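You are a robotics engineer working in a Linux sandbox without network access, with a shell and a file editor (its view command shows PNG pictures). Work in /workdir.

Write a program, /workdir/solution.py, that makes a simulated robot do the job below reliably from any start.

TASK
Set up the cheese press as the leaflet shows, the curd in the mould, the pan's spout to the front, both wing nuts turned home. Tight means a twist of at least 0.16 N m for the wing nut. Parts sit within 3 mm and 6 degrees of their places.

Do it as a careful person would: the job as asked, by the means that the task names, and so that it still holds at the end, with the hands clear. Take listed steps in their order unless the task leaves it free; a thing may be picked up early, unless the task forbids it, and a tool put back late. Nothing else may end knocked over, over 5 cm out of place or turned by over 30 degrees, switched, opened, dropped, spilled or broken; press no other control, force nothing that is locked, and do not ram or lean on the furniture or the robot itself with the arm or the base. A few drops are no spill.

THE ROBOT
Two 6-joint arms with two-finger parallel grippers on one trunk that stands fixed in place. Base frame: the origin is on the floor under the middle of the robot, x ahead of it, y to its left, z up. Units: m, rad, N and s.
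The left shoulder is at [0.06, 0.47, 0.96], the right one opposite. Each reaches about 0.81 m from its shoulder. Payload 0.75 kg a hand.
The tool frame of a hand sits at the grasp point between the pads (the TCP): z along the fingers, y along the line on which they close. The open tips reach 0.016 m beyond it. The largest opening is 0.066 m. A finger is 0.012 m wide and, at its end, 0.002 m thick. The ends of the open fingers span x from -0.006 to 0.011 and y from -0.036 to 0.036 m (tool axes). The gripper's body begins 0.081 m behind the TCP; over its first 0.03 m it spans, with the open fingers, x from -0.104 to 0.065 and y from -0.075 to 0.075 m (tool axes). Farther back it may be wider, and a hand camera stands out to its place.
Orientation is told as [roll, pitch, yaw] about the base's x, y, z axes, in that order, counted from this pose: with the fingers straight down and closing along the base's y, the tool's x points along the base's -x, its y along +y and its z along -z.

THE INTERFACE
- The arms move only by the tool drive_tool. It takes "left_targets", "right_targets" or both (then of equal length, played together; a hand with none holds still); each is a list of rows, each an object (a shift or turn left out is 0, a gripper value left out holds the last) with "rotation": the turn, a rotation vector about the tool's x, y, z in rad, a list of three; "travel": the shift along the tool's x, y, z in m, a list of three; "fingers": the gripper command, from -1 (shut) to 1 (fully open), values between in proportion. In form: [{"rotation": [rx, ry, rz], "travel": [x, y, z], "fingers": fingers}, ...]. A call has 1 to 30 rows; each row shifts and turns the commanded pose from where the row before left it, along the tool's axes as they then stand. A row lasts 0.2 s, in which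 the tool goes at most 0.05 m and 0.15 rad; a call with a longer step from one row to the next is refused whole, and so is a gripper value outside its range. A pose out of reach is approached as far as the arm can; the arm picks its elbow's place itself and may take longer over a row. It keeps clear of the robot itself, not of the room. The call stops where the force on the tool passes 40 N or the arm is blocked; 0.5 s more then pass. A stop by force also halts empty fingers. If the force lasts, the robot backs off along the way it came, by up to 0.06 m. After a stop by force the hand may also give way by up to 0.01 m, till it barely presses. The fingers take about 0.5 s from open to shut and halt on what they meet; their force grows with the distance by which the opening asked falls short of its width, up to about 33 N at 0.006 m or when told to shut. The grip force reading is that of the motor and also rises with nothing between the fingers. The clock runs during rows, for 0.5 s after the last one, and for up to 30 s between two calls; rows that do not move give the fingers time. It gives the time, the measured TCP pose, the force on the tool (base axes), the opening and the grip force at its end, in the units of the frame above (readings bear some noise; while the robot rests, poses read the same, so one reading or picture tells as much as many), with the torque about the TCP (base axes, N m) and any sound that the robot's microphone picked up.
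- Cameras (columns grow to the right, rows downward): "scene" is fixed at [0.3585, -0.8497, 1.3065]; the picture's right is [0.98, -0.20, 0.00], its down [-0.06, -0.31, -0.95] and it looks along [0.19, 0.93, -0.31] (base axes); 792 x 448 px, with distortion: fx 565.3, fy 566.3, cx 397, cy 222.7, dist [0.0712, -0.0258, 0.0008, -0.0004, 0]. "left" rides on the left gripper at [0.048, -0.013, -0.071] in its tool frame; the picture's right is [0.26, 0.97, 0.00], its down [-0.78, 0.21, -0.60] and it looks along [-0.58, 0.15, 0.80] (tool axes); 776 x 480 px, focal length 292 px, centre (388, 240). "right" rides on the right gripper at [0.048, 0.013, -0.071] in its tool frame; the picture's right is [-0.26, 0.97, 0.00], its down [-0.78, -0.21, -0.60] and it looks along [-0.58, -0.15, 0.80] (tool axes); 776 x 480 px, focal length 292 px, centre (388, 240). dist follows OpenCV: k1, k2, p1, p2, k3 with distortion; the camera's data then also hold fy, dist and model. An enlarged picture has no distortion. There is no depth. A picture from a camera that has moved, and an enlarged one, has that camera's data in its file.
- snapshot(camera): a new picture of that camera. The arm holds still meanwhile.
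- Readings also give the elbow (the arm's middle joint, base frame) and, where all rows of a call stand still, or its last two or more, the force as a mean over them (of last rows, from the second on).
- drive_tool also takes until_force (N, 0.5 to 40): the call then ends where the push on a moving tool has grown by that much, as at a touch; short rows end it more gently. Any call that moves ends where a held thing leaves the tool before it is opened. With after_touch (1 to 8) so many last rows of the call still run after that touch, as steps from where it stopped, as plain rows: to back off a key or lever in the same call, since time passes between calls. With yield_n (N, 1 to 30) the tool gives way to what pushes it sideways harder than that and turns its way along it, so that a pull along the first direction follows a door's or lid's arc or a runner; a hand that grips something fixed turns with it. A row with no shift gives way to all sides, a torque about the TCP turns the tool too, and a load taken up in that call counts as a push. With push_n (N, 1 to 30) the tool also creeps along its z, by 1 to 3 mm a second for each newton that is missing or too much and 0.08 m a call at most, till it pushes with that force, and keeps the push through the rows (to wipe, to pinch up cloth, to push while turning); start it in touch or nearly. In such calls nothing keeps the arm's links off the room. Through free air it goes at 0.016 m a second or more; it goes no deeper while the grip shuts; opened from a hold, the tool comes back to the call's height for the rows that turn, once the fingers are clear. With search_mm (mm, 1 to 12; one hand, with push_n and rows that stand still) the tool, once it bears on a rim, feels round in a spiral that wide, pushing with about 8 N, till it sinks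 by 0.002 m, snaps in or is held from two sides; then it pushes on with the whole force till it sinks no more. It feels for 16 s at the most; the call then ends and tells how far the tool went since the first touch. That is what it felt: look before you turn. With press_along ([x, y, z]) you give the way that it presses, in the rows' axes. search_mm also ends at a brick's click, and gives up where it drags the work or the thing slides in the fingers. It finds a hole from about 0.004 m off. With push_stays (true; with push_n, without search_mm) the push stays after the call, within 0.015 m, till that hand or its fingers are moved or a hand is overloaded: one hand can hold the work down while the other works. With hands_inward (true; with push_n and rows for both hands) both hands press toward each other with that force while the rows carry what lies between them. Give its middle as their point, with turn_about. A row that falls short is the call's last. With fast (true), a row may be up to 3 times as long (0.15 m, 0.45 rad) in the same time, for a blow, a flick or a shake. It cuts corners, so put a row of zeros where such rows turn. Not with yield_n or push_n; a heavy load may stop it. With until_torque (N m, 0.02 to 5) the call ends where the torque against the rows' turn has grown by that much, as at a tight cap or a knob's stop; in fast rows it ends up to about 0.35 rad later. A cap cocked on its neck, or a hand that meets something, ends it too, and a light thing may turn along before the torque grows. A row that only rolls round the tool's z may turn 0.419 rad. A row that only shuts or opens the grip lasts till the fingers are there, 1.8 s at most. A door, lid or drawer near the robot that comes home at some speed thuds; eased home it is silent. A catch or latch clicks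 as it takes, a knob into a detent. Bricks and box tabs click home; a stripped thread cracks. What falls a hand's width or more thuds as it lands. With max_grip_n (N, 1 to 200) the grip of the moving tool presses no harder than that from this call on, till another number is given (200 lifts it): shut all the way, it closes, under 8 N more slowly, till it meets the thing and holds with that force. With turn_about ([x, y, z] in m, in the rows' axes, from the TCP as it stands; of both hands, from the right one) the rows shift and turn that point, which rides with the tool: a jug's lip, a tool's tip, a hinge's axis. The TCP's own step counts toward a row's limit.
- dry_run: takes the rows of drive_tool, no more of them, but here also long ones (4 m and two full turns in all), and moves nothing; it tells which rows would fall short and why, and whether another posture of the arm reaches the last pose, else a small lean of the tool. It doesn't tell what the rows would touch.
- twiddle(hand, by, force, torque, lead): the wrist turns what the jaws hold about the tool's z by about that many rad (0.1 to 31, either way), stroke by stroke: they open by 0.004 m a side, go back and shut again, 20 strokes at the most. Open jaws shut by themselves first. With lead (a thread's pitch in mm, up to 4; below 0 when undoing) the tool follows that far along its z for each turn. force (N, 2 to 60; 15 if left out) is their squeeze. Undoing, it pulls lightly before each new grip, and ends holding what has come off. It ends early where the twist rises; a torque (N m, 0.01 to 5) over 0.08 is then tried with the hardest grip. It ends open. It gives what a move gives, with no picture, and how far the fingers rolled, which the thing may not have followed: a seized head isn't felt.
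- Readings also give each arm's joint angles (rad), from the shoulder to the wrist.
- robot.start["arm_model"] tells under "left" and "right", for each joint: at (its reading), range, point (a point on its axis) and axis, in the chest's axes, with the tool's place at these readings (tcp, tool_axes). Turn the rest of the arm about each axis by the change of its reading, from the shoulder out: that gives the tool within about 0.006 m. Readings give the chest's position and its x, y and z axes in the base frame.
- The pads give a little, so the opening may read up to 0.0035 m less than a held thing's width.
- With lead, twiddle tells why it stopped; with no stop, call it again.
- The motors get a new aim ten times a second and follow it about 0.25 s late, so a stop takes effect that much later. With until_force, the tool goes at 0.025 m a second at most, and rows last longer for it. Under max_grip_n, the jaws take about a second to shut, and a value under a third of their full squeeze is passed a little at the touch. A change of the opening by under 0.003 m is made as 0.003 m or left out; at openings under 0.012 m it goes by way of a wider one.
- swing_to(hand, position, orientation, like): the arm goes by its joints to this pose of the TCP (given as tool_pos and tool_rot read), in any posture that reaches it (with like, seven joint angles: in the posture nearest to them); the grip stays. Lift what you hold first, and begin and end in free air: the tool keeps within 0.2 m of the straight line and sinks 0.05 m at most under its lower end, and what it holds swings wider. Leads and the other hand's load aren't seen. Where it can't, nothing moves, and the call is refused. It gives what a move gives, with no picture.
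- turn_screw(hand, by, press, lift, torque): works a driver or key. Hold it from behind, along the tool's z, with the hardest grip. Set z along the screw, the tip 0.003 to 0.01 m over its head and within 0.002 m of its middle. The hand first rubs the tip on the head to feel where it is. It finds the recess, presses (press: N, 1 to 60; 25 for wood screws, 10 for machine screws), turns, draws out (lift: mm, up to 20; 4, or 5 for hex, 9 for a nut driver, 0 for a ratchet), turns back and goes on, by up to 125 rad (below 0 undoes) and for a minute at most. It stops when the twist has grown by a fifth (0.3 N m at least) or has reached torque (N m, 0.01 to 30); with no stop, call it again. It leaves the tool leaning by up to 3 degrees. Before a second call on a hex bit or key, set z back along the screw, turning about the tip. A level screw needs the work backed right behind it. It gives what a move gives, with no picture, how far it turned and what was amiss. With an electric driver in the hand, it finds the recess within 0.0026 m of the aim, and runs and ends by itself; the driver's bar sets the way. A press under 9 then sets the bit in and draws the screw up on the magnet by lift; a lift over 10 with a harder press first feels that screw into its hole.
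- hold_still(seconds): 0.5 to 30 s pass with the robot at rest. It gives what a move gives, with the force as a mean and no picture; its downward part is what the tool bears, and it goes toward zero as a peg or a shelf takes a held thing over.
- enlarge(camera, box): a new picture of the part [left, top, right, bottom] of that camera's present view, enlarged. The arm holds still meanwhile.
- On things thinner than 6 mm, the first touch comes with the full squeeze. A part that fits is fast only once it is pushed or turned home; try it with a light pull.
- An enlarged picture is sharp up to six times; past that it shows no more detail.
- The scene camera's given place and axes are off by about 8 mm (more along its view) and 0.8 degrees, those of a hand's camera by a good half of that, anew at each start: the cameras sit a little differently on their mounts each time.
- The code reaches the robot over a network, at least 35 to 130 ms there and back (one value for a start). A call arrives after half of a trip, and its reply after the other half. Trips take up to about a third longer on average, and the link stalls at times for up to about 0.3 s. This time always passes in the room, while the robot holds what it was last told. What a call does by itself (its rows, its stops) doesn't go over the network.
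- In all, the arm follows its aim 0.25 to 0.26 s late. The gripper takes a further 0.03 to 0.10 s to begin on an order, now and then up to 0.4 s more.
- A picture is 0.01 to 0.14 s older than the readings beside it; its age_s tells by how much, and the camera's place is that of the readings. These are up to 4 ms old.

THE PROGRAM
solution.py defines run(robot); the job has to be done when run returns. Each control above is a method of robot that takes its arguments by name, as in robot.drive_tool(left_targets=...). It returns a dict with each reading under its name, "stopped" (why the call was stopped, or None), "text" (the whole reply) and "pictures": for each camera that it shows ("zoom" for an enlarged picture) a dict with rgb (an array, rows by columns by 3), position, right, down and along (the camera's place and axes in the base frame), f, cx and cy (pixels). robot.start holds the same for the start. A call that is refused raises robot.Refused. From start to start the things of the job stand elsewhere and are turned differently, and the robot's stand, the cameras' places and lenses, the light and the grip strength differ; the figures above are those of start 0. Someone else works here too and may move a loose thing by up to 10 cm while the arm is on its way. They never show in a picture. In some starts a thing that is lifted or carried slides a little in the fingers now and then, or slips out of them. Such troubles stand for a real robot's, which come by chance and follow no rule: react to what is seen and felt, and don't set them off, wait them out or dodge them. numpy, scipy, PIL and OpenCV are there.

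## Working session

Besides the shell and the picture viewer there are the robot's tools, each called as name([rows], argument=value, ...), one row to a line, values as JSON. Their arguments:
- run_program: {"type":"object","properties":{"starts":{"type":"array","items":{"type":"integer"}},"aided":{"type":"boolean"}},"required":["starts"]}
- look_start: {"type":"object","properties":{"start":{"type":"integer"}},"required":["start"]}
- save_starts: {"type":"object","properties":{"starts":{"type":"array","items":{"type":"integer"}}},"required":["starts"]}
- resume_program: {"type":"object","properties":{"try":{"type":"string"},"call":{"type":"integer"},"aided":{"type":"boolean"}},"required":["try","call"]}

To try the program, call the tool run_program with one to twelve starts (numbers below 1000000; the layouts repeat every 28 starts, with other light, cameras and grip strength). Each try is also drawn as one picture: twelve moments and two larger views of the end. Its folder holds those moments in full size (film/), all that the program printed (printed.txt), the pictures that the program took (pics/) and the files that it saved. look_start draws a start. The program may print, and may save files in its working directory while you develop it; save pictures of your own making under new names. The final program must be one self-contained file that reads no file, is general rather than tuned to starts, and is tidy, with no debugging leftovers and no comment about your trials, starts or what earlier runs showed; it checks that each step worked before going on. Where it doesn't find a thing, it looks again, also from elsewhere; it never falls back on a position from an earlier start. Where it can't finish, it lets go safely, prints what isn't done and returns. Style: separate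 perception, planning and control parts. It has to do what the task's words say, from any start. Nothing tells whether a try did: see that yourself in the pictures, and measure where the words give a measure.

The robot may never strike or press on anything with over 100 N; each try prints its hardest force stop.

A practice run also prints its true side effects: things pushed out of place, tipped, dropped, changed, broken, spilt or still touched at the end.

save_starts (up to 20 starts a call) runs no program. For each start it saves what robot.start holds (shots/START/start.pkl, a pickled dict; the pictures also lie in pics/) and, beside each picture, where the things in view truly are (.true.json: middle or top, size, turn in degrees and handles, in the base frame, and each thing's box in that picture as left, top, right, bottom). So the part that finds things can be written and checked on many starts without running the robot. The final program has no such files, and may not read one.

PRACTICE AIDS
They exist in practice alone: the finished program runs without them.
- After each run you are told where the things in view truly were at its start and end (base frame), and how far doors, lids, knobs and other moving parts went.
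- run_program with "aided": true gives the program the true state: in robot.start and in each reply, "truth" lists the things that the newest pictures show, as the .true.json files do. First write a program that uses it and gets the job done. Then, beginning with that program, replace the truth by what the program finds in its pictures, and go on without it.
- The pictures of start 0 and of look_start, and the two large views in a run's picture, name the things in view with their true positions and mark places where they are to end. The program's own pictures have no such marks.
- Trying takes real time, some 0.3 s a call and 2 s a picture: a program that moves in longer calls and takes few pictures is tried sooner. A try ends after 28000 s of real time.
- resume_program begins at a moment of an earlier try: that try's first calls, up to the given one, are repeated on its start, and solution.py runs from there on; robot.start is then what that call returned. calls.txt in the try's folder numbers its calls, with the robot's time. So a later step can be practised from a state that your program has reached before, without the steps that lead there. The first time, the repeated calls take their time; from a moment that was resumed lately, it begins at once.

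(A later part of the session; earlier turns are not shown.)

```bash
cd /workdir && cat src/f_world.py src/h_press.py
```

```text
# ---- What is known of the workplace ------------------------------------------------------

@dataclass(eq=False)
class Thing:
    kind: Kind
    pose: np.ndarray

    @property
    def body(self):
        return self.kind.shape, self.pose

    @property
    def centre(self):
        return carry(self.pose, self.kind.shape.centre)

    @property
    def corners(self):
        return carry(self.pose, self.kind.shape.corners)

    def distance(self, points):
        return self.kind.shape.distance(carry(invert(self.pose), points))


class World:
    """The counter, the things on it and the backdrop: the leaflet and whatever else stands behind the work."""
    BACKDROP_SLOPE = 0.4

    def __init__(self, height):
        self.height, self.things, self.fixtures = height, [], []
        self.seated = {}
        self.front, self.side = None, None
        self.chart, self.backdrop = None, None

    def all(self, kind):
        return [thing for thing in self.things if thing.kind is kind]

    @property
    def base(self):
        return self.all(BASE)[0]

    @property
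    def press(self):
        return [self.base, *self.seated.values()]

    def move_press(self, pose):
        """Takes the parts that are seated along with the base."""
        move = pose @ invert(self.base.pose)
        for part in self.press:
            part.pose = move @ part.pose

    def with_pose(self, thing, pose):
        """A copy in which one thing stands elsewhere."""
        world = copy.copy(self)
        world.things = [Thing(other.kind, pose) if other is thing else other for other in self.things]
        return world

    def bodies(self, without=()):
        return [thing.body for thing in self.things if thing not in without] + self.fixtures

    def ground(self, points):
        """The height of the counter, board, rest or plinth under points."""
        points = np.atleast_2d(points)
        floors = [board.body for board in self.all(BOARD)] + [(PLINTH, base.pose) for base in self.all(BASE)]
        heights = np.full(len(points), self.height)
        for shape, pose in floors + [body for body in self.fixtures if body[0] is RESTS]:
            top = shape.corners[:, 2].max()
            probes = carry(invert(pose), points) * [1, 1, 0] + (top - MM) * Z
            heights = np.where(shape.distance(probes) < 0, np.maximum(heights, self.height + top), heights)
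        return heights

    def room_behind(self, points):
        """How far points are from the backdrop."""
        if self.backdrop is None:
            return np.ones(len(points))
        sheared = points[:, :2] - np.outer(points[:, 2] - self.height, [self.BACKDROP_SLOPE, 0])
        return map_coordinates(self.backdrop, self.chart.pixel(sheared).T[::-1], order=1, mode="nearest")

    def has_room_for(self, thing):
        """Whether a thing could be there: near the boards, before the backdrop and in no other thing."""
        centre = thing.centre[None]
        for other in self.things:
            solid = {BOARD: None, BASE: PLINTH}.get(other.kind, other.kind.shape.hull)
            if solid and Placed(solid, other.pose).distance(centre)[0] < (-5 if other.kind is BASE else 6) * MM:
                return False
        if self.backdrop is None:
            return centre[0, 0] < 0.7
        return (self.room_behind(centre)[0] > -0.05 and centre[0, 0] > self.front - 0.02
                and min(board.distance(centre)[0] for board in self.all(BOARD)) < 0.22)

    def chart_counter(self, survey):
        """Finds the counter's edges, which are a little beyond the boards, and the backdrop."""
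        self.chart, dark = survey.chart, survey.share("dark", 0)
        spots = np.dstack([self.chart.spots, np.full(self.chart.spots.shape[:2], self.height + 5 * MM)])
        x, y = spots[:, 0, 0], spots[0, :, 1]
        near, self.side = np.min([board.corners[:, :2].min(0) for board in self.all(BOARD)], 0)
        beyond = (np.median(dark[:, abs(y) < 0.3], axis=1) < 0.5) & (x < near - 0.01)
        self.front = np.clip(x[beyond].max(initial=0), near - 0.045, near - 0.012)
        known = np.min([thing.distance(spots.reshape(-1, 3)) for thing in self.things], 0).reshape(dark.shape) < 8 * MM
        behind = np.outer(x > min(board.centre[0] for board in self.all(BOARD)) + 0.135, y > self.side - 0.07)
        foreign = cv2.morphologyEx(np.uint8((dark < 0.25) & behind & ~known), cv2.MORPH_OPEN, np.ones((15, 15)))
        foreign = cv2.morphologyEx(np.maximum.accumulate(foreign, 0), cv2.MORPH_CLOSE, np.ones((1, 41)))
        self.backdrop = (distance_transform_edt(1 - foreign) - distance_transform_edt(foreign)) * self.chart.cell

    def chart_fixtures(self, survey):
        """One of the boards carries two rests and two stakes."""
        wood = survey.share("wood", 20 * MM)
        marks = np.array([solid.corners.mean(0) for solid in STAKES.solids + RESTS.solids])
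        marks = np.r_[marks[:2], marks[2:] + 16 * MM * X, marks[2:] - 16 * MM * X]
        poses = [board.pose @ turn(Z, angle) for board in self.all(BOARD) for angle in (0, math.pi)]
        pose = max(poses, key=lambda pose: np.median(map_coordinates(wood, survey.chart.pixel(carry(pose, marks)).T[::-1])))
        self.fixtures = [(RESTS, pose), (STAKES, pose)]


SURE, DOUBTFUL = 0.48, 0.25


def measure_afresh(world, shots, kind, pose):
    """Fits a thing from a rough guess; returns it with the share of its edges that were found."""
    shape, centre = kind.shape, carry(pose, kind.shape.centre)
    ground = world.ground(centre)[0]
    pose = shift((ground - world.height) * Z) @ pose
    views, others = best_views(shots, np.array([*centre[:2], ground + 0.01]), 5), world.bodies(world.all(BOARD))
    propped = world.ground(carry(pose, shape.corners * 1.1)).max() > ground and kind not in (BASE, BOARD)
    tilt = 10 * DEG if propped or slant(pose) > 1 else 1 * DEG
    reach = np.clip(shape.radius / 4, 6 * MM, 12 * MM)
    spread = np.r_[reach / 2, reach / 2, 4 * MM if propped else 1 * MM, tilt, tilt, 10 * DEG]
    pose, support = fit_pose(views, shape, pose, spread, [reach, reach / 2, 3 * MM], others=others)
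    if kind.period == 2 * math.pi:
        pose = max(pose @ turn(Z, circle(40)), key=lambda turned: edge_support(views, shape, turned, others))
    pose, support = fit_pose(views, shape, pose, spread / 2, np.array([4, 2, 1.5]) * MM, others=others)
    shown, whole = (sum(len(visible_edges(view, shape, pose, hiding)[0]) for view in views) for hiding in (others, ()))
    return Thing(kind, pose), support * min(1, len(views) / 2, 1.5 * shown / max(whole, 1))


def search(world, survey, kind, near=None):
    """Things of a kind that are not yet known, with their support: first the sure ones, then the doubtful."""
    doubtful = []
    for _, pose in sorted(survey.guesses(kind), key=lambda guess: -guess[0]):
        guess = Thing(kind, pose)
        if world.has_room_for(guess) and (near is None or norm(guess.centre[:2] - near[:2]) < 0.2):
            thing, support = measure_afresh(world, survey.shots, kind, pose)
            if support > SURE and world.has_room_for(thing):
                yield thing, support
            else:
                doubtful.append((thing, support))
            if len(doubtful) > 0.6 / kind.shape.radius:
                break
    for thing, support in sorted(doubtful, key=lambda find: -find[1])[:4]:
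        if support > DOUBTFUL and world.has_room_for(thing):
            yield thing, support


# ---- Keeping track of things ---------------------------------------------------------------

SEEN = 0.3


def doubt(across, upward, tilt, spin):
    """How far a pose may be off, from millimetres and degrees."""
    return np.array([across * MM, across * MM, upward * MM, tilt * DEG, tilt * DEG, spin * DEG])


def narrowing(reach):
    """Search widths that halve down to a millimetre."""
    return [*reach * MM / 2.0 ** np.arange(math.ceil(math.log2(reach))), MM]


def measure_thing(world, shots, thing, spread, reach):
    """Corrects the pose of a thing from pictures; false if they do not show it there."""
    others = world.bodies([thing, *world.all(BOARD), *[shot.arm.load.thing for shot in shots if shot.arm.load]])
    pose, support = fit_pose(shots, *thing.body, spread, narrowing(reach), others=others)
    if support > SEEN:
        thing.pose = pose
    return support > SEEN


def measure_press(world, shots, spread, reach, pivot=None):
    """Corrects the pose of the base with all that is seated on it; false if the pictures do not show it there."""
    whole = Shape(*[Placed(part.kind.shape, invert(world.base.pose) @ part.pose) for part in world.press])
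    others = world.bodies([*world.press, *world.all(BOARD), *[shot.arm.load.thing for shot in shots if shot.arm.load]])
    pose, support = fit_pose(shots, whole, world.base.pose, spread, narrowing(reach), pivot, others)
    if support > SEEN:
        world.move_press(shift(place_of(pose)) @ turn(Z, heading(pose)))
    return support > SEEN


def measure_load(shot, load):
    """Corrects the pose of a thing in the fingers, which then hides what lies behind it; false if it is not seen."""
    shape = load.thing.kind.shape
    for spread, reach in (([2, 1, 2, 2, 4, 2], 3), ([6, 1, 6, 6, 15, 6], 12)):
        pose, support = fit_pose([shot.in_hand()], shape, load.pose, spread * np.repeat([MM, DEG], 3), narrowing(reach),
                                 pivot=shift(FINGER_TIP - 4 * MM * Z))
        if support > SEEN * (1.5 if reach == 3 else 1):
            load.pose, load.thing.pose = pose, shot.tool @ pose
            break
    shot.blockers.append((shape, shot.tool @ load.pose))
    return support > SEEN


def lettering(shot, base, side):
    """How much busier the middle of a long side of the plinth is than its ends."""
    x, z = np.meshgrid(np.arange(-100, 100, 0.4), np.arange(9, 18, 0.4))
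    points = carry(base.pose, np.stack([x, np.full_like(x, side * 80), z], -1) * MM)
    strip = shot.colours(shot.project(points)[0]).mean((0, 2))
    busy = abs(np.log(strip / np.convolve(strip, np.ones(15) / 15, "same")))
    return np.median(busy[abs(x[0]) < 48]) / np.median(busy[(abs(x[0]) > 60) & (abs(x[0]) < 95)])


# ---- The press: its steps, the strokes that turn a nut, and a place for it within reach ----

@dataclass(eq=False)
class Step:
    """A part's seat on the base, in millimetres: how high it sits, at what height it meets its guide,
    how far above its seat it may be let go, and how far it may be set off the guide's middle."""
    kind: Kind
    guide: Kind
    x: float
    height: float
    entry: float
    drop: float
    play: float = 0.0

    @property
    def seat(self):
        return shift(np.array([self.x, 0, self.height]) * MM)

    def place(self, world):
        """The seat as it now stands."""
        seat = world.base.pose @ self.seat
        for step, guide in world.seated.items():
            if step.kind is self.guide:
                offset = place_of(guide.pose) - place_of(world.base.pose @ step.seat)
                offset[:2] *= max(0, 1 - self.play * MM / max(norm(offset[:2]), 1e-9))
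                seat = shift(offset) @ seat
        return seat

    def landmarks(self, world):
        """Points of the press that show where the part has to go."""
        if self.height > 150:
            rods = [self.x * MM] if self.x else [-ROD_X, ROD_X]
            return carry(world.base.pose, [(x, 0, ROD_TOP - down) for x in rods for down in (0, 0.022)])
        return carry(self.place(world), self.kind.shape.corners * [1.15, 1.15, 0] + (self.entry - self.height) * MM * Z)

    def goals(self, seat):
        yaws = circle(24)[:12] if self.kind is NUT else [0]
        return [Spot(shift(drop * MM * Z) @ seat @ turn(Z, yaw), (self.entry + 16 - self.height - drop) * MM, drop / 15, True)
                for drop in np.arange(0, self.drop + 1, 5) for yaw in yaws]


STEPS = [Step(PAN, BASE, 0, 28, 37.5, 0), Step(GRID, PAN, 0, 31.5, 46, 5, 0.5), Step(MOULD, GRID, 0, 36.5, 46, 0, 1),
         Step(CURD, MOULD, 0, 36.5, 111.5, 45, 1), Step(FOLLOWER, MOULD, 0, 91.5, 111.5, 5),
         Step(PUSHER, FOLLOWER, 0, 101.5, 119.5, 5), Step(BAR, BASE, 0, 151.5, 235, 30),
         *[Step(kind, BASE, x, height, 235, drop) for kind, height, drop in
           ((SPRING, 171.5, 25), (WASHER, 211.5, 10), (NUT, 226, 0)) for x in (-95, 95)]]

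BEARINGS = circle(36)
STROKE_SPAN = 10
STROKE_LEANS = np.array([-75, -60, -45, -30, 15, 30, 45, 55, 65, 75, 85]) * DEG
STROKE_OPENING = 0.062
HUB_HEIGHT, WING_HEIGHT, NUT_TRAVEL = 10.5 * MM, 18.5 * MM, 9.5 * MM


def stroke_tools(point, bearing, lean):
    """Tool poses with the finger tips at a point of a nut's axis."""
    return shift(point) @ leaning(bearing, lean) @ shift(4 * MM * Z - FINGER_TIP)


def stroke_strains(arm, seats, room=None):
    """The strain of strokes at each lean and each bearing at which they may end."""
    def postures_at(height):
        points = place_of(seats)[..., None, None, :] + height * Z
        return arm.posture(stroke_tools(points, BEARINGS, STROKE_LEANS[:, None] + 0 * BEARINGS))

    postures = postures_at(WING_HEIGHT)
    costs = strain(postures)
    if room and np.isfinite(costs).any():
        lowest = postures_at(HUB_HEIGHT - NUT_TRAVEL)[np.isfinite(costs)]
        costs[np.isfinite(costs)] += ramp(room.crowding(arm, lowest, hand_probe(STROKE_OPENING)), 0.4, 0.9)
    window = (np.arange(len(BEARINGS))[:, None] + np.arange(STROKE_SPAN + 1)) % len(BEARINGS)
    jumps = abs(np.roll(postures, -1, -2) - postures).max(-1)[..., window[:, :-1]].max(-1)
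    return np.where(jumps < 0.8, (costs[..., window].max(-1) + costs[..., window].mean(-1)) / 2, np.inf)


def plan_strokes(room, arms, seat):
    """The arm, the lean and the last bearing for the strokes that turn a nut."""
    costs = np.array([stroke_strains(arm, seat, room) for arm in arms])
    if np.isinf(costs).all():
        raise Trouble("no arm can turn the nut")
    arm, lean, bearing = np.unravel_index(costs.argmin(), costs.shape)
    return arms[arm], STROKE_LEANS[lean], BEARINGS[bearing]


def step_costs(world, arms, step, thing, poses):
    """How hard a step is with the base at each of some poses."""
    model = World(0.0)
    model.things = [Thing(BASE, HOME)] + [Thing(done.kind, done.seat) for done in STEPS[:STEPS.index(step)]]
    room, kind = Room(model, []), step.kind
    goal = max(step.goals(step.seat), key=lambda goal: place_of(goal.pose)[2])
    grips = [grip for grip in grips_for(kind) if grip.tool[2, 2] < -0.45]
    variants = (circle_of(kind) @ np.array([grip.tool for grip in grips])[:, None]).reshape(-1, 4, 4)
    family = np.arange(len(variants)) // len(circle_of(kind))
    chosen = np.random.default_rng(0).permutation(len(variants))[:150 if kind is not GRID else None]
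    probe = hand_probe(grips[0].opening)
    chosen = chosen[[(room.distance(carry(goal.pose @ variant, probe.points)) > probe.margins).all()
                     for variant in variants[chosen]]]
    costs = []
    for arm in arms:
        taking = np.array([visit_strain(arm, Spot(thing.pose), thing.pose @ symmetries(kind) @ grip.tool, world.height).min()
                           for grip in grips])
        taking = np.minimum(taking, LEG_COST) + [grip.cost for grip in grips]
        tools = poses[:, None] @ goal.pose @ variants[chosen]
        costs.append((visit_strain(arm, goal, tools, world.height) + taking[family[chosen]]).min(1))
    return np.min(costs, 0)


def circle_of(kind):
    return turn(Z, circle(12)) if kind is NUT or not kind.period else symmetries(kind)[:round(2 * math.pi / kind.period)]


def base_gap(world, poses, things):
    """How far the plinth stays from the counter's edge, the backdrop and some things."""
    rim = carry(poses, PLINTH_RIM)
    flat = rim.reshape(-1, 3)
    gaps = [flat[:, 0] - world.front + 0.022, world.room_behind(flat)] + [thing.distance(flat) for thing in things]
    return np.min(gaps, 0).reshape(rim.shape[:-1]).min(-1)


def misplacement(poses, goal):
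    """The mean distance of the two rods from their places at a goal."""
    rods = np.outer([-ROD_X, ROD_X], X)
    return np.sqrt(np.square(carry(poses, rods) - carry(goal, rods)).sum(-1).mean(-1))


def plan_workplace(world, arms):
    """The pose of the base between the boards at which the steps are easiest, counting the way there."""
    base = world.base
    dx, dy, yaw = combinations(np.arange(-12, 2) * 0.02, np.arange(-5, 6) * 0.02, np.arange(-6, 7) * 15 * DEG)
    poses = shift(place_of(base.pose) + np.stack([dx, dy, 0 * dx], 1)) @ turn(Z, heading(base.pose) + yaw)
    stay = (dx == 0) & (dy == 0) & (yaw == 0)
    poses = poses[stay | (base_gap(world, poses, world.all(BOARD)) > 0.022)]
    way = misplacement(poses, base.pose)
    costs = 2 * (way > 0.005) + 15 * way
    for step in STEPS[-2:]:
        costs += 3 * np.min([stroke_strains(arm, poses @ step.seat).min((1, 2)) for arm in arms], 0).clip(0, 20)
    best = np.argsort(costs)[:300]
    poses, costs = poses[best], costs[best]
    for step in STEPS:
        costs += step_costs(world, arms, step, world.all(step.kind)[-(step.x > 0)], poses).clip(0, 60)
    return poses[costs.argmin()], costs.min()


def swept_by_base(start, goal):
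    """Room that the plinth may need on its way."""
    return [(PLINTH_ROOM, start @ nudge(share * difference(start, goal))) for share in np.linspace(0, 1, 6)]


DRAG_INERTIA = 0.12 ** 2 + ROD_X ** 2
ROD_GRIPS = [Grip(turn(Z, bearing) @ grip.tool, grip.width, grip.cost) for bearing in circle(24) for z in (55, 70)
             for grip in pinches(0, 0, z, 7.6, 6, leans=LEANS[abs(LEANS) < 1.4], cost=z / 30)]


def dragged(pose, rod, travels):
    """The poses through which the base slides when it is pulled by a rod."""
    poses = [np.tile(pose, (len(travels), 1, 1))]
    for _ in range(8):
        point, step = carry(poses[-1], rod * X), travels / 8
        spin = np.cross(point - place_of(poses[-1]), step)[:, 2] / DRAG_INERTIA
        poses.append(shift(point + step) @ turn(Z, spin) @ shift(-point) @ poses[-1])
    return np.stack(poses, 1)


def plan_drag(world, arms, goal):
    """The pull on a rod that brings the base nearest to a goal, as a visit and a travel; None if none helps."""
    base = world.base
    others = [thing for thing in world.things if thing is not base]
    bearing, length = combinations(circle(36), [0.01, 0.02, 0.03, 0.045, 0.06, 0.08, 0.1])
    travels, options = turn(Z, bearing)[:, :3, 0] * length[:, None], []
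    for rod in (-ROD_X, ROD_X):
        poses = dragged(base.pose, rod, travels)
        gaps = base_gap(world, poses, others)
        safe = (gaps >= np.minimum(gaps[:, :1], 0.006 + 0.1 * length[:, None]) - MM).all(1)
        options += [(left, rod, travel, end) for left, travel, end in
                    zip(misplacement(poses[safe, -1], goal), travels[safe], poses[safe, -1])]
    rest, variants = Room(world, arms, [base]), np.array([grip.tool for grip in ROD_GRIPS])
    for left, rod, travel, end in sorted(options, key=lambda option: option[0])[:60]:
        if left > misplacement(base.pose, goal) - 0.004:
            break
        spot = Spot(base.pose @ shift(rod * X), 0)
        tools = shift([0 * travel, travel])[:, None] @ spot.pose @ variants
        costs = np.array([visit_strain(arm, spot, tools, world.height).max(0) for arm in arms])
        costs += [grip.cost for grip in ROD_GRIPS]
        for index in np.argsort(costs, None)[:min(40, np.isfinite(costs).sum())]:
            arm, grip = arms[index // len(variants)], ROD_GRIPS[index % len(variants)]
            ways = visit_tools(spot, tools[:, index % len(variants)], 2)[:, :3]
            postures, probe = arm.posture(ways), hand_probe(grip.opening + FINGER_PLAY)
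            rooms = [Room(world.with_pose(base, pose), arms) for pose in (base.pose, end)]
            if np.isfinite(strain_along(postures[:, 2])) and all(
                    room.crowding(arm, q, probe).max() < 0.8 for room, q in zip(rooms, postures)):
                return Visit(arm, spot, grip, 0), travel, end
    return None
```

```bash
cd /workdir && cat src/g_plan.py
```

```text
# ======================================================================================
# PLANNING
# ======================================================================================

# ---- Room for the hand, and postures that suit the arm ----------------------------------

@dataclass
class Probe:
    """Points in the tool frame, each with the distance that it has to keep from other things."""
    points: np.ndarray
    margins: np.ndarray


@functools.lru_cache(64)
def hand_probe(opening):
    fingers = fingers_shape(opening).solids
    tips = np.concatenate([blade.skin(4 * MM) for blade in fingers[:2]])
    points = np.concatenate([tips[tips[:, 2] > 0], *[blade.skin(10 * MM) for blade in fingers[:2]],
                             *[solid.skin(20 * MM) for solid in (*fingers[2:], *HAND_BODY)]])
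    return Probe(points, np.clip(0.1 * (FINGER_TIP[2] - points[:, 2]), 0.2 * MM, 8 * MM))


def travel_probe(opening, load=None):
    """The hand with what it holds, all with one margin."""
    points = hand_probe(round(opening, 3)).points
    if load:
        shape = load.thing.kind.shape
        points = np.r_[points, carry(load.pose, shape.skin(max(5 * MM, shape.radius / 8)))]
    return Probe(points, np.full(len(points), 15 * MM))


class Room:
    """Everything that an arm has to keep clear of."""
    FAR, LIMB_RADIUS, LIMB_MARGIN = 0.07, 0.035, 0.012
    LIMB = np.outer(np.linspace(0, FOREARM, 11), Z)
    PEDESTAL = Lathe([(0, -100), (110, -100), (110, 60), (0, 60)])

    def __init__(self, world, arms, without=(), more=()):
        self.world = world
        self.solids = [Placed(solid, pose) for shape, pose in [*world.bodies(without), *more] for solid in shape.solids]
        self.solids += [Placed(self.PEDESTAL, shift(arm.shoulder)) for arm in arms]
        self.bounds = np.array([(solid.corners.min(0) - self.FAR, solid.corners.max(0) + self.FAR) for solid in self.solids])

    def distance(self, points, floor=True):
        flat = points.reshape(-1, 3)
        x, y, z = flat.T.copy()
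        nearest = np.minimum(self.world.room_behind(flat), self.FAR)
        if floor:
            nearest = np.minimum(nearest, z - self.world.height)
        involved = ((self.bounds[:, 0] < flat.max(0)) & (self.bounds[:, 1] > flat.min(0))).all(1)
        for index in np.flatnonzero(involved):
            low, high = self.bounds[index]
            near = np.flatnonzero((z < high[2]) & (x > low[0]) & (x < high[0]) & (y > low[1]) & (y < high[1]))
            nearest[near] = np.minimum(nearest[near], self.solids[index].distance(flat[near]))
        return nearest.reshape(points.shape[:-1])

    def crowding(self, arm, postures, probe):
        """For each posture the worst ratio of margin to distance: over 1 is too near."""
        _, fore, _, tool = link_poses(arm.shoulder, postures)
        distance = self.distance(np.concatenate([carry(fore, self.LIMB), carry(tool, probe.points)], -2))
        limb, hand = np.split(distance, [len(self.LIMB)], -1)
        return np.maximum(self.LIMB_MARGIN / np.maximum(limb.min(-1) - self.LIMB_RADIUS, 1e-5),
                          (probe.margins / np.maximum(hand, 1e-5)).max(-1))


def ramp(value, start, end):
    """Zero at the start, one at the end and infinite beyond."""
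    share = (value - start) / (end - start)
    return np.where(share <= 1, np.maximum(share, 0) ** 2, np.inf)


def strain(q):
    """The cost of a posture: the arm is steered best away from its limits and from stretched joints."""
    slack = np.minimum(q - JOINT_RANGE[0], JOINT_RANGE[1] - q).min(-1)
    return (2 * ramp(q[..., 2], 1.1, 0.52) + ramp(q[..., 2], 2.3, 2.7) + ramp(q[..., 4], 0.6, 0.25)
            + ramp(slack, 0.25, 0.06) + 0.5 * ramp(abs(q[..., 3]), 0.8, 2.1) + 0.02 * q[..., 5] ** 2)


def strain_along(postures):
    """The strain of a move through postures, which must not lie on both sides of a joint's gap."""
    return np.where(abs(np.diff(postures, axis=-2)).max((-1, -2)) < 1.2, strain(postures).max(-1), np.inf)


def cheapest_route(starts, ends, costs, true_cost):
    """The best route from the first node to the last, and its cost.

    The costs of the links are estimates from below; a link's true cost is asked for only when it is on the best route.
    """
    usable = np.isfinite(costs)
    last = max(starts.max(), ends.max())
    graph = csr_matrix((costs[usable] + 1e-6, (starts[usable], ends[usable])), shape=(last + 1, last + 1))
    true_cost, settled = functools.cache(true_cost), set()
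    while len(settled) < 2000:
        totals, before = dijkstra(graph, indices=0, return_predecessors=True)
        if np.isinf(totals[last]):
            break
        route = [last]
        while route[0]:
            route.insert(0, before[route[0]])
        fresh = [link for link in itertools.pairwise(route) if link not in settled]
        if not fresh:
            return route, totals[last]
        for link in fresh:
            graph[link] = true_cost(*link) + 1e-6
        settled.update(fresh)
    return None, np.inf


# ---- Paths ------------------------------------------------------------------------------

def waypoints(arm, start, goal):
    """Postures that may lie on a way between two others: above and behind them, and mixtures of both."""
    chance, near = np.random.default_rng(0), []
    up, back, home = combinations([0, 0.025, 0.06, 0.12, 0.2, 0.28], [0, 0.04, 0.1], [0, 0.06, 0.15])
    for tool in tool_pose(arm.shoulder, np.array([start, goal])):
        inward = unit((arm.shoulder - place_of(tool)) * [1, 1, 0])
        near.append(arm.posture(shift(np.outer(up, Z) + np.outer(home, inward) - np.outer(back, tool[:3, 2])) @ tool)[1:])
    mixed = start + chance.choice([0, 0.5, 1], (150, 6)) * (goal - start)
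    mixed[:, 1:3] += chance.uniform([-0.9, -0.4], [0, 0.5], (150, 2))
    mixed[100:, 3:5] = chance.uniform([-1, 0.5], [1, 1.9], (50, 2))
    postures = np.concatenate([*near, mixed])
    return postures[np.isfinite(strain(postures))]


def plan_path(room, arm, goal, probe):
    """Postures through which the arm gets to a goal. Near its ends the path may be as tight as they are."""
    vias = waypoints(arm, arm.q, goal)
    nodes = np.concatenate([[arm.q], vias, [goal]])
    crowding = room.crowding(arm, nodes, probe)
    tips, leeway = place_of(tool_pose(arm.shoulder, nodes[[0, -1]])), 0.9 / crowding[[0, -1]] - 0.02
    reach = np.array([0.6, 0.6, 0.45, 0.2, 0.2, 0.08])
    lengths = cdist(nodes * reach, nodes * reach)

    def too_near(postures, crowding):
        away = cdist(place_of(tool_pose(arm.shoulder, postures)), tips)
        return (1 / crowding < np.minimum(1, (leeway + 10 * away).min(1))) | (crowding > 100)

    def true_cost(a, b):
        postures = np.linspace(nodes[a], nodes[b], 3 + int(lengths[a, b] / 0.012))[1:-1]
        for sample in (postures[::6], postures):
            crowding = room.crowding(arm, sample, probe)
            if too_near(sample, crowding).any():
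                return np.inf
        return 0.04 + lengths[a, b] * (1 + 3 * np.maximum(np.minimum(crowding, 1.5) - 0.35, 0).mean())

    free = np.r_[0, 1 + np.flatnonzero(~too_near(vias, crowding[1:-1])), len(nodes) - 1]
    starts, ends = combinations(free[:-1], free[1:])
    hope = np.maximum(np.minimum(crowding, 1.5) - 0.35, 0)
    estimates = 0.04 + lengths[starts, ends] * (1.25 + np.minimum(hope[starts], hope[ends]) * 2)
    route, _ = cheapest_route(starts, ends, estimates, true_cost)
    if route is None:
        raise Trouble(f"no free way for the {arm.side} arm")
    return nodes[route[1:]]


def plan_view(room, arms, points, direction, distance):
    """The arm and posture from which an empty hand best sees some points, from about a direction and distance."""
    azimuth, lean, stretch = combinations(circle(24), np.arange(-75, 76, 15) * DEG, [1, 1.3, 1.7])
    hands, sight, options = leaning(azimuth, lean), unit(np.array([-0.3, 0, 1])), []
    for arm in arms:
        eyes = points.mean(0) - carry(hands, sight) * (distance * stretch)[:, None]
        postures = arm.posture(shift(eyes - carry(hands, place_of(arm.mount))) @ hands)
        costs = strain(postures) + 6 * (1 + carry(hands, sight) @ direction) + stretch + 0.1 * norm(postures - arm.q, axis=1)
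        options += [(cost, arm, q) for cost, q in zip(costs, postures) if np.isfinite(cost)]
    for _, arm, q in sorted(options, key=lambda option: option[0]):
        eye = place_of(tool_pose(arm.shoulder, q) @ arm.mount)
        hidden = np.min([solid.entry(eye, points - eye) for solid in room.solids], 0) < 0.97
        if hidden.mean() < 0.3 and room.crowding(arm, q, travel_probe(FULL_OPENING)) < 0.4:
            return arm, q
    raise Trouble("no place to look from")


# ---- Grips ------------------------------------------------------------------------------

FINGER_PLAY = 14 * MM
APPROACH = 45 * MM
LEANS = np.arange(-110, 111, 10) * DEG


@dataclass
class Grip:
    """The tool's pose in the frame of a thing, and how wide the thing is there."""
    tool: np.ndarray
    width: float
    cost: float = 0.0

    @property
    def opening(self):
        return round(min(self.width + FINGER_PLAY, FULL_OPENING), 3)


def pinches(x, y, z, width, depth, azimuth=0.0, leans=LEANS, cost=0.0):
    """Grips with level jaws on a point of a thing, the finger tips reaching some depth past it."""
    points = np.stack(np.broadcast_arrays(x, y, z + 0 * leans), 1) * MM
    tools = shift(points) @ leaning(azimuth, leans) @ shift(depth * MM * Z - FINGER_TIP)
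    return [Grip(tool, width * MM, cost + 0.2 * lean ** 2) for tool, lean in zip(tools, leans)]


def wall_pinches(radius, z, width, depth, bearings, cost=0.0):
    return [grip for bearing in bearings for side in (-1, 1) for grip in pinches(
        radius * math.cos(bearing), radius * math.sin(bearing), z, width, depth, bearing + side * math.pi / 2,
        LEANS[abs(LEANS) < 1.1], cost)]


GRIPS = {
    PAN: wall_pinches(58.2, 14, 3.6, 5, circle(24)),
    GRID: wall_pinches(51, 25, 4, 5, [0]) + wall_pinches(42.8, 10.5, 4.4, 1, circle(24)[2:-1], cost=3),
    MOULD: wall_pinches(37.5, 69, 3, 6, [0]),
    CURD: pinches(0, 0, 47, 60, 5),
    FOLLOWER: pinches(0, 0, 22, 18, 5),
    PUSHER: pinches(0, 0, 38, 36, 6) + pinches(0, 0, 57, 12, 3, cost=1),
    BAR: [grip for x in (-30, 0, 30) for grip in pinches(x, 0, 14, 36, 6, cost=abs(x) / 40)],
    SPRING: pinches(0, 0, 20, 17.4, 5) + pinches(0, 0, 30, 17.4, 5, cost=0.2),
    WASHER: pinches(0, 0, 3, 26, 4) + pinches(0, 0, 0.4 + 5 * abs(np.sin(LEANS)) + 4 * np.cos(LEANS), 26, 4, cost=0.5),
    NUT: pinches(0, 0, 18.5, 46, 4, math.pi / 2),
}


@functools.cache
def symmetries(kind):
    turns = turn(Z, circle(round(2 * math.pi / kind.period) if kind.period else 24))
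    flipped = shift(kind.shape.centre) @ UPSIDE_DOWN @ shift(-kind.shape.centre)
    return np.concatenate([turns, turns @ flipped]) if kind.reversible else turns


@functools.cache
def grips_for(kind):
    """The grips in which the open hand stays out of the thing itself."""
    return [grip for grip in GRIPS[kind] if kind.shape.distance(
        carry(grip.tool, hand_probe(grip.opening).points)).min() > -0.5 * MM]


# ---- Carrying a thing to its place, if need be by way of the counter and the other hand ----

@dataclass
class Spot:
    """Where a thing is taken or let go, how far it travels up from there, and the cost of using the place."""
    pose: np.ndarray
    rise: float = 0.03
    cost: float = 0.0
    final: bool = False


@dataclass
class Load:
    """A held thing with its pose in the tool frame."""
    thing: Thing
    pose: np.ndarray
    width: float


@dataclass
class Visit:
    """A hand at a spot, with its grip as seen in the spot's frame."""
    arm: "Arm"
    spot: Spot
    grip: Grip
    cost: float


def visit_tools(spot, tools, steps=1):
    """The poses of a visit: the empty hand moves along its fingers, the loaded one straight up or down."""
    shares = np.linspace(0, 1, steps + 1)[:, None]
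    tools = tools[..., None, :, :]
    return np.concatenate([tools @ shift(-APPROACH * shares[:0:-1] * Z), shift(spot.rise * shares * Z) @ tools], -3)


def visit_strain(arm, spot, tools, floor):
    """The strain of visits; it ignores all obstacles but the floor."""
    costs = np.full(tools.shape[:-2], np.inf)
    likely = (abs(tools[..., 2, 1]) < 0.4) & (tools[..., 2, 2] < 0.4)
    likely &= norm(place_of(tools) - WRIST_TO_TCP * tools[..., :3, 2] - arm.shoulder, axis=-1) < 0.6
    likely[likely] = carry(tools[likely], HAND_CORNERS)[..., 2].min(-1) > floor
    if likely.any():
        costs[likely] = strain_along(arm.posture(visit_tools(spot, tools[likely])))
    return costs


def best_visit(room, arm, spot, kind, grip):
    """The best of the alike grips that a thing's symmetry offers at a spot, or None."""
    variants = symmetries(kind) @ grip.tool
    costs = visit_strain(arm, spot, spot.pose @ variants, room.world.height)
    steps = 2 + int(spot.rise / 0.025)
    for index in np.argsort(costs)[:np.isfinite(costs).sum()]:
        postures = arm.posture(visit_tools(spot, spot.pose @ variants[index], steps))
        crowding = room.crowding(arm, postures[:steps + 1], hand_probe(grip.opening)).max()
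        if crowding < 1:
            crowding = max(crowding, room.crowding(arm, postures[steps:], hand_probe(grip.width)).max())
        if crowding < 1:
            return Visit(arm, spot, Grip(variants[index], grip.width), costs[index] + ramp(crowding, 0.4, 1))
    return None


def stagings(world, thing, keep_out=()):
    """Free and level places where a thing can be put down, most of them where both arms get."""
    kind, chance, spots = thing.kind, np.random.default_rng(0), []
    others = Room(world, [], [thing, *world.all(BOARD)], keep_out)
    skin = kind.shape.skin(kind.shape.radius / 5)
    skin = skin[chance.permutation(len(skin))[:60]]
    for rest in kind.rests:
        count = 8000 if kind.shape.radius > 0.05 else 2500
        poses = turn(Z, chance.uniform(0, 2 * math.pi, count)) @ rest @ shift(-kind.shape.centre)
        poses[:, 0, 3] += chance.uniform(world.front, 0.72, count)
        poses[:, 1, 3] += chance.normal(0, chance.choice([0.1, 0.4], count)).clip(-0.65, 0.65)
        centres = carry(poses, kind.shape.centre)
        stand = centres[:, None] + (carry(poses, skin) - centres[:, None]) * (0.4 if kind is BAR else 1)
        stand += 6 * MM * unit((stand - centres[:, None]) * [1, 1, 0])
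        grounds = world.ground(stand.reshape(-1, 3)).reshape(count, -1)
        poses[:, 2, 3] += grounds[:, 0] - carry(poses[0], kind.shape.corners)[:, 2].min()
        poses = poses[(np.ptp(grounds, axis=1) < MM) & (stand[..., :2].min(1) > [world.front + 0.005, world.side]).all(1)]
        points = carry(poses, skin)
        level = world.ground(points.reshape(-1, 3)).reshape(len(poses), -1).max(1) < points[..., 2].min(1) + MM
        gaps = others.distance(points, floor=False).min(1)
        rolls = 2 * (rest is ON_ITS_SIDE and not kind.period)
        spots += [Spot(pose, cost=rolls + cost) for pose, cost in zip(poses[level], ramp(gaps[level], 0.04, 0.012))
                  if np.isfinite(cost)][:500]
    return spots


LEG_COST = 4.0


def plan_transfer(world, arms, thing, goals, holder=None):
    """The visits in which a thing is taken and put down, in turn, until it is at one of the goals.

    If an arm already holds the thing, the first visit is the one in which it is put down.
    """
    room, kind = Room(world, arms, [thing]), thing.kind
    grips = grips_for(kind) + ([Grip(invert(holder.load.pose), holder.load.width)] if holder else [])
    variants = symmetries(kind) @ np.array([grip.tool for grip in grips])[:, None]
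    hands = list(itertools.product(arms, grips))
    fees = np.array([LEG_COST + grip.cost if grip is not grips[-1] or not holder else np.inf for _, grip in hands])

    def solve(spots):
        first_hand, end = len(spots), len(spots) + len(hands)
        visit = functools.cache(lambda spot, hand: best_visit(
            room, hands[hand - first_hand][0], spots[spot], kind, hands[hand - first_hand][1]))
        strains = np.array([np.concatenate([visit_strain(arm, spot, spot.pose @ variants, world.height).min(1)
                                            for arm in arms]) for spot in spots]) + 0.3
        if holder:
            strains[0] = np.inf
        spot_costs, finals = np.array([(spot.cost, spot.final) for spot in spots]).T
        at, by = np.nonzero(np.isfinite(strains))
        links = [(at, first_hand + by, np.where(finals[at], np.inf, strains[at, by] + fees[by])),
                 (first_hand + by, at, strains[at, by] + spot_costs[at]),
                 (np.flatnonzero(finals), np.full(int(finals.sum()), end), finals[finals > 0] * 0)]
        if holder:
            links.append(([0], [first_hand + (arms.index(holder) + 1) * len(grips) - 1], [0]))

        def true_cost(a, b):
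            if b == end or (holder and a == 0):
                return 0
            found = visit(min(a, b), max(a, b))
            return found.cost + (fees[b - first_hand] if a < b else spot_costs[b]) if found else np.inf

        route, cost = cheapest_route(*joined(links), true_cost)
        return route and [visit(*sorted(link)) for link in itertools.pairwise(route[bool(holder):-1])], cost

    visits, cost = solve([Spot(thing.pose), *goals])
    if cost > (1 if holder else 2) * LEG_COST + 2:
        visits, cost = solve([Spot(thing.pose), *goals, *stagings(world, thing)])
    if not visits:
        raise Trouble(f"no way to bring the {kind.name} to its place")
    return visits


def plan_side_view(room, arm, tool):
    """A posture beside a tool pose, from which the camera sees things from another angle."""
    across, up = combinations([-0.04, -0.025, 0.025, 0.04], [0, 0.015])
    postures = arm.posture(shift(np.outer(up, Z)) @ tool @ shift(np.outer(across, Y)))
    postures[np.isnan(postures).any(1)] = arm.posture(tool)
    costs = strain(postures) + room.crowding(arm, postures, travel_probe(arm.opening, arm.load)) - 20 * abs(across)
    free = np.isfinite(costs) & (room.crowding(arm, postures, travel_probe(arm.opening, arm.load)) < 1.2)
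    return postures[np.where(free, costs, np.inf).argmin()] if free.any() else arm.posture(tool)
```

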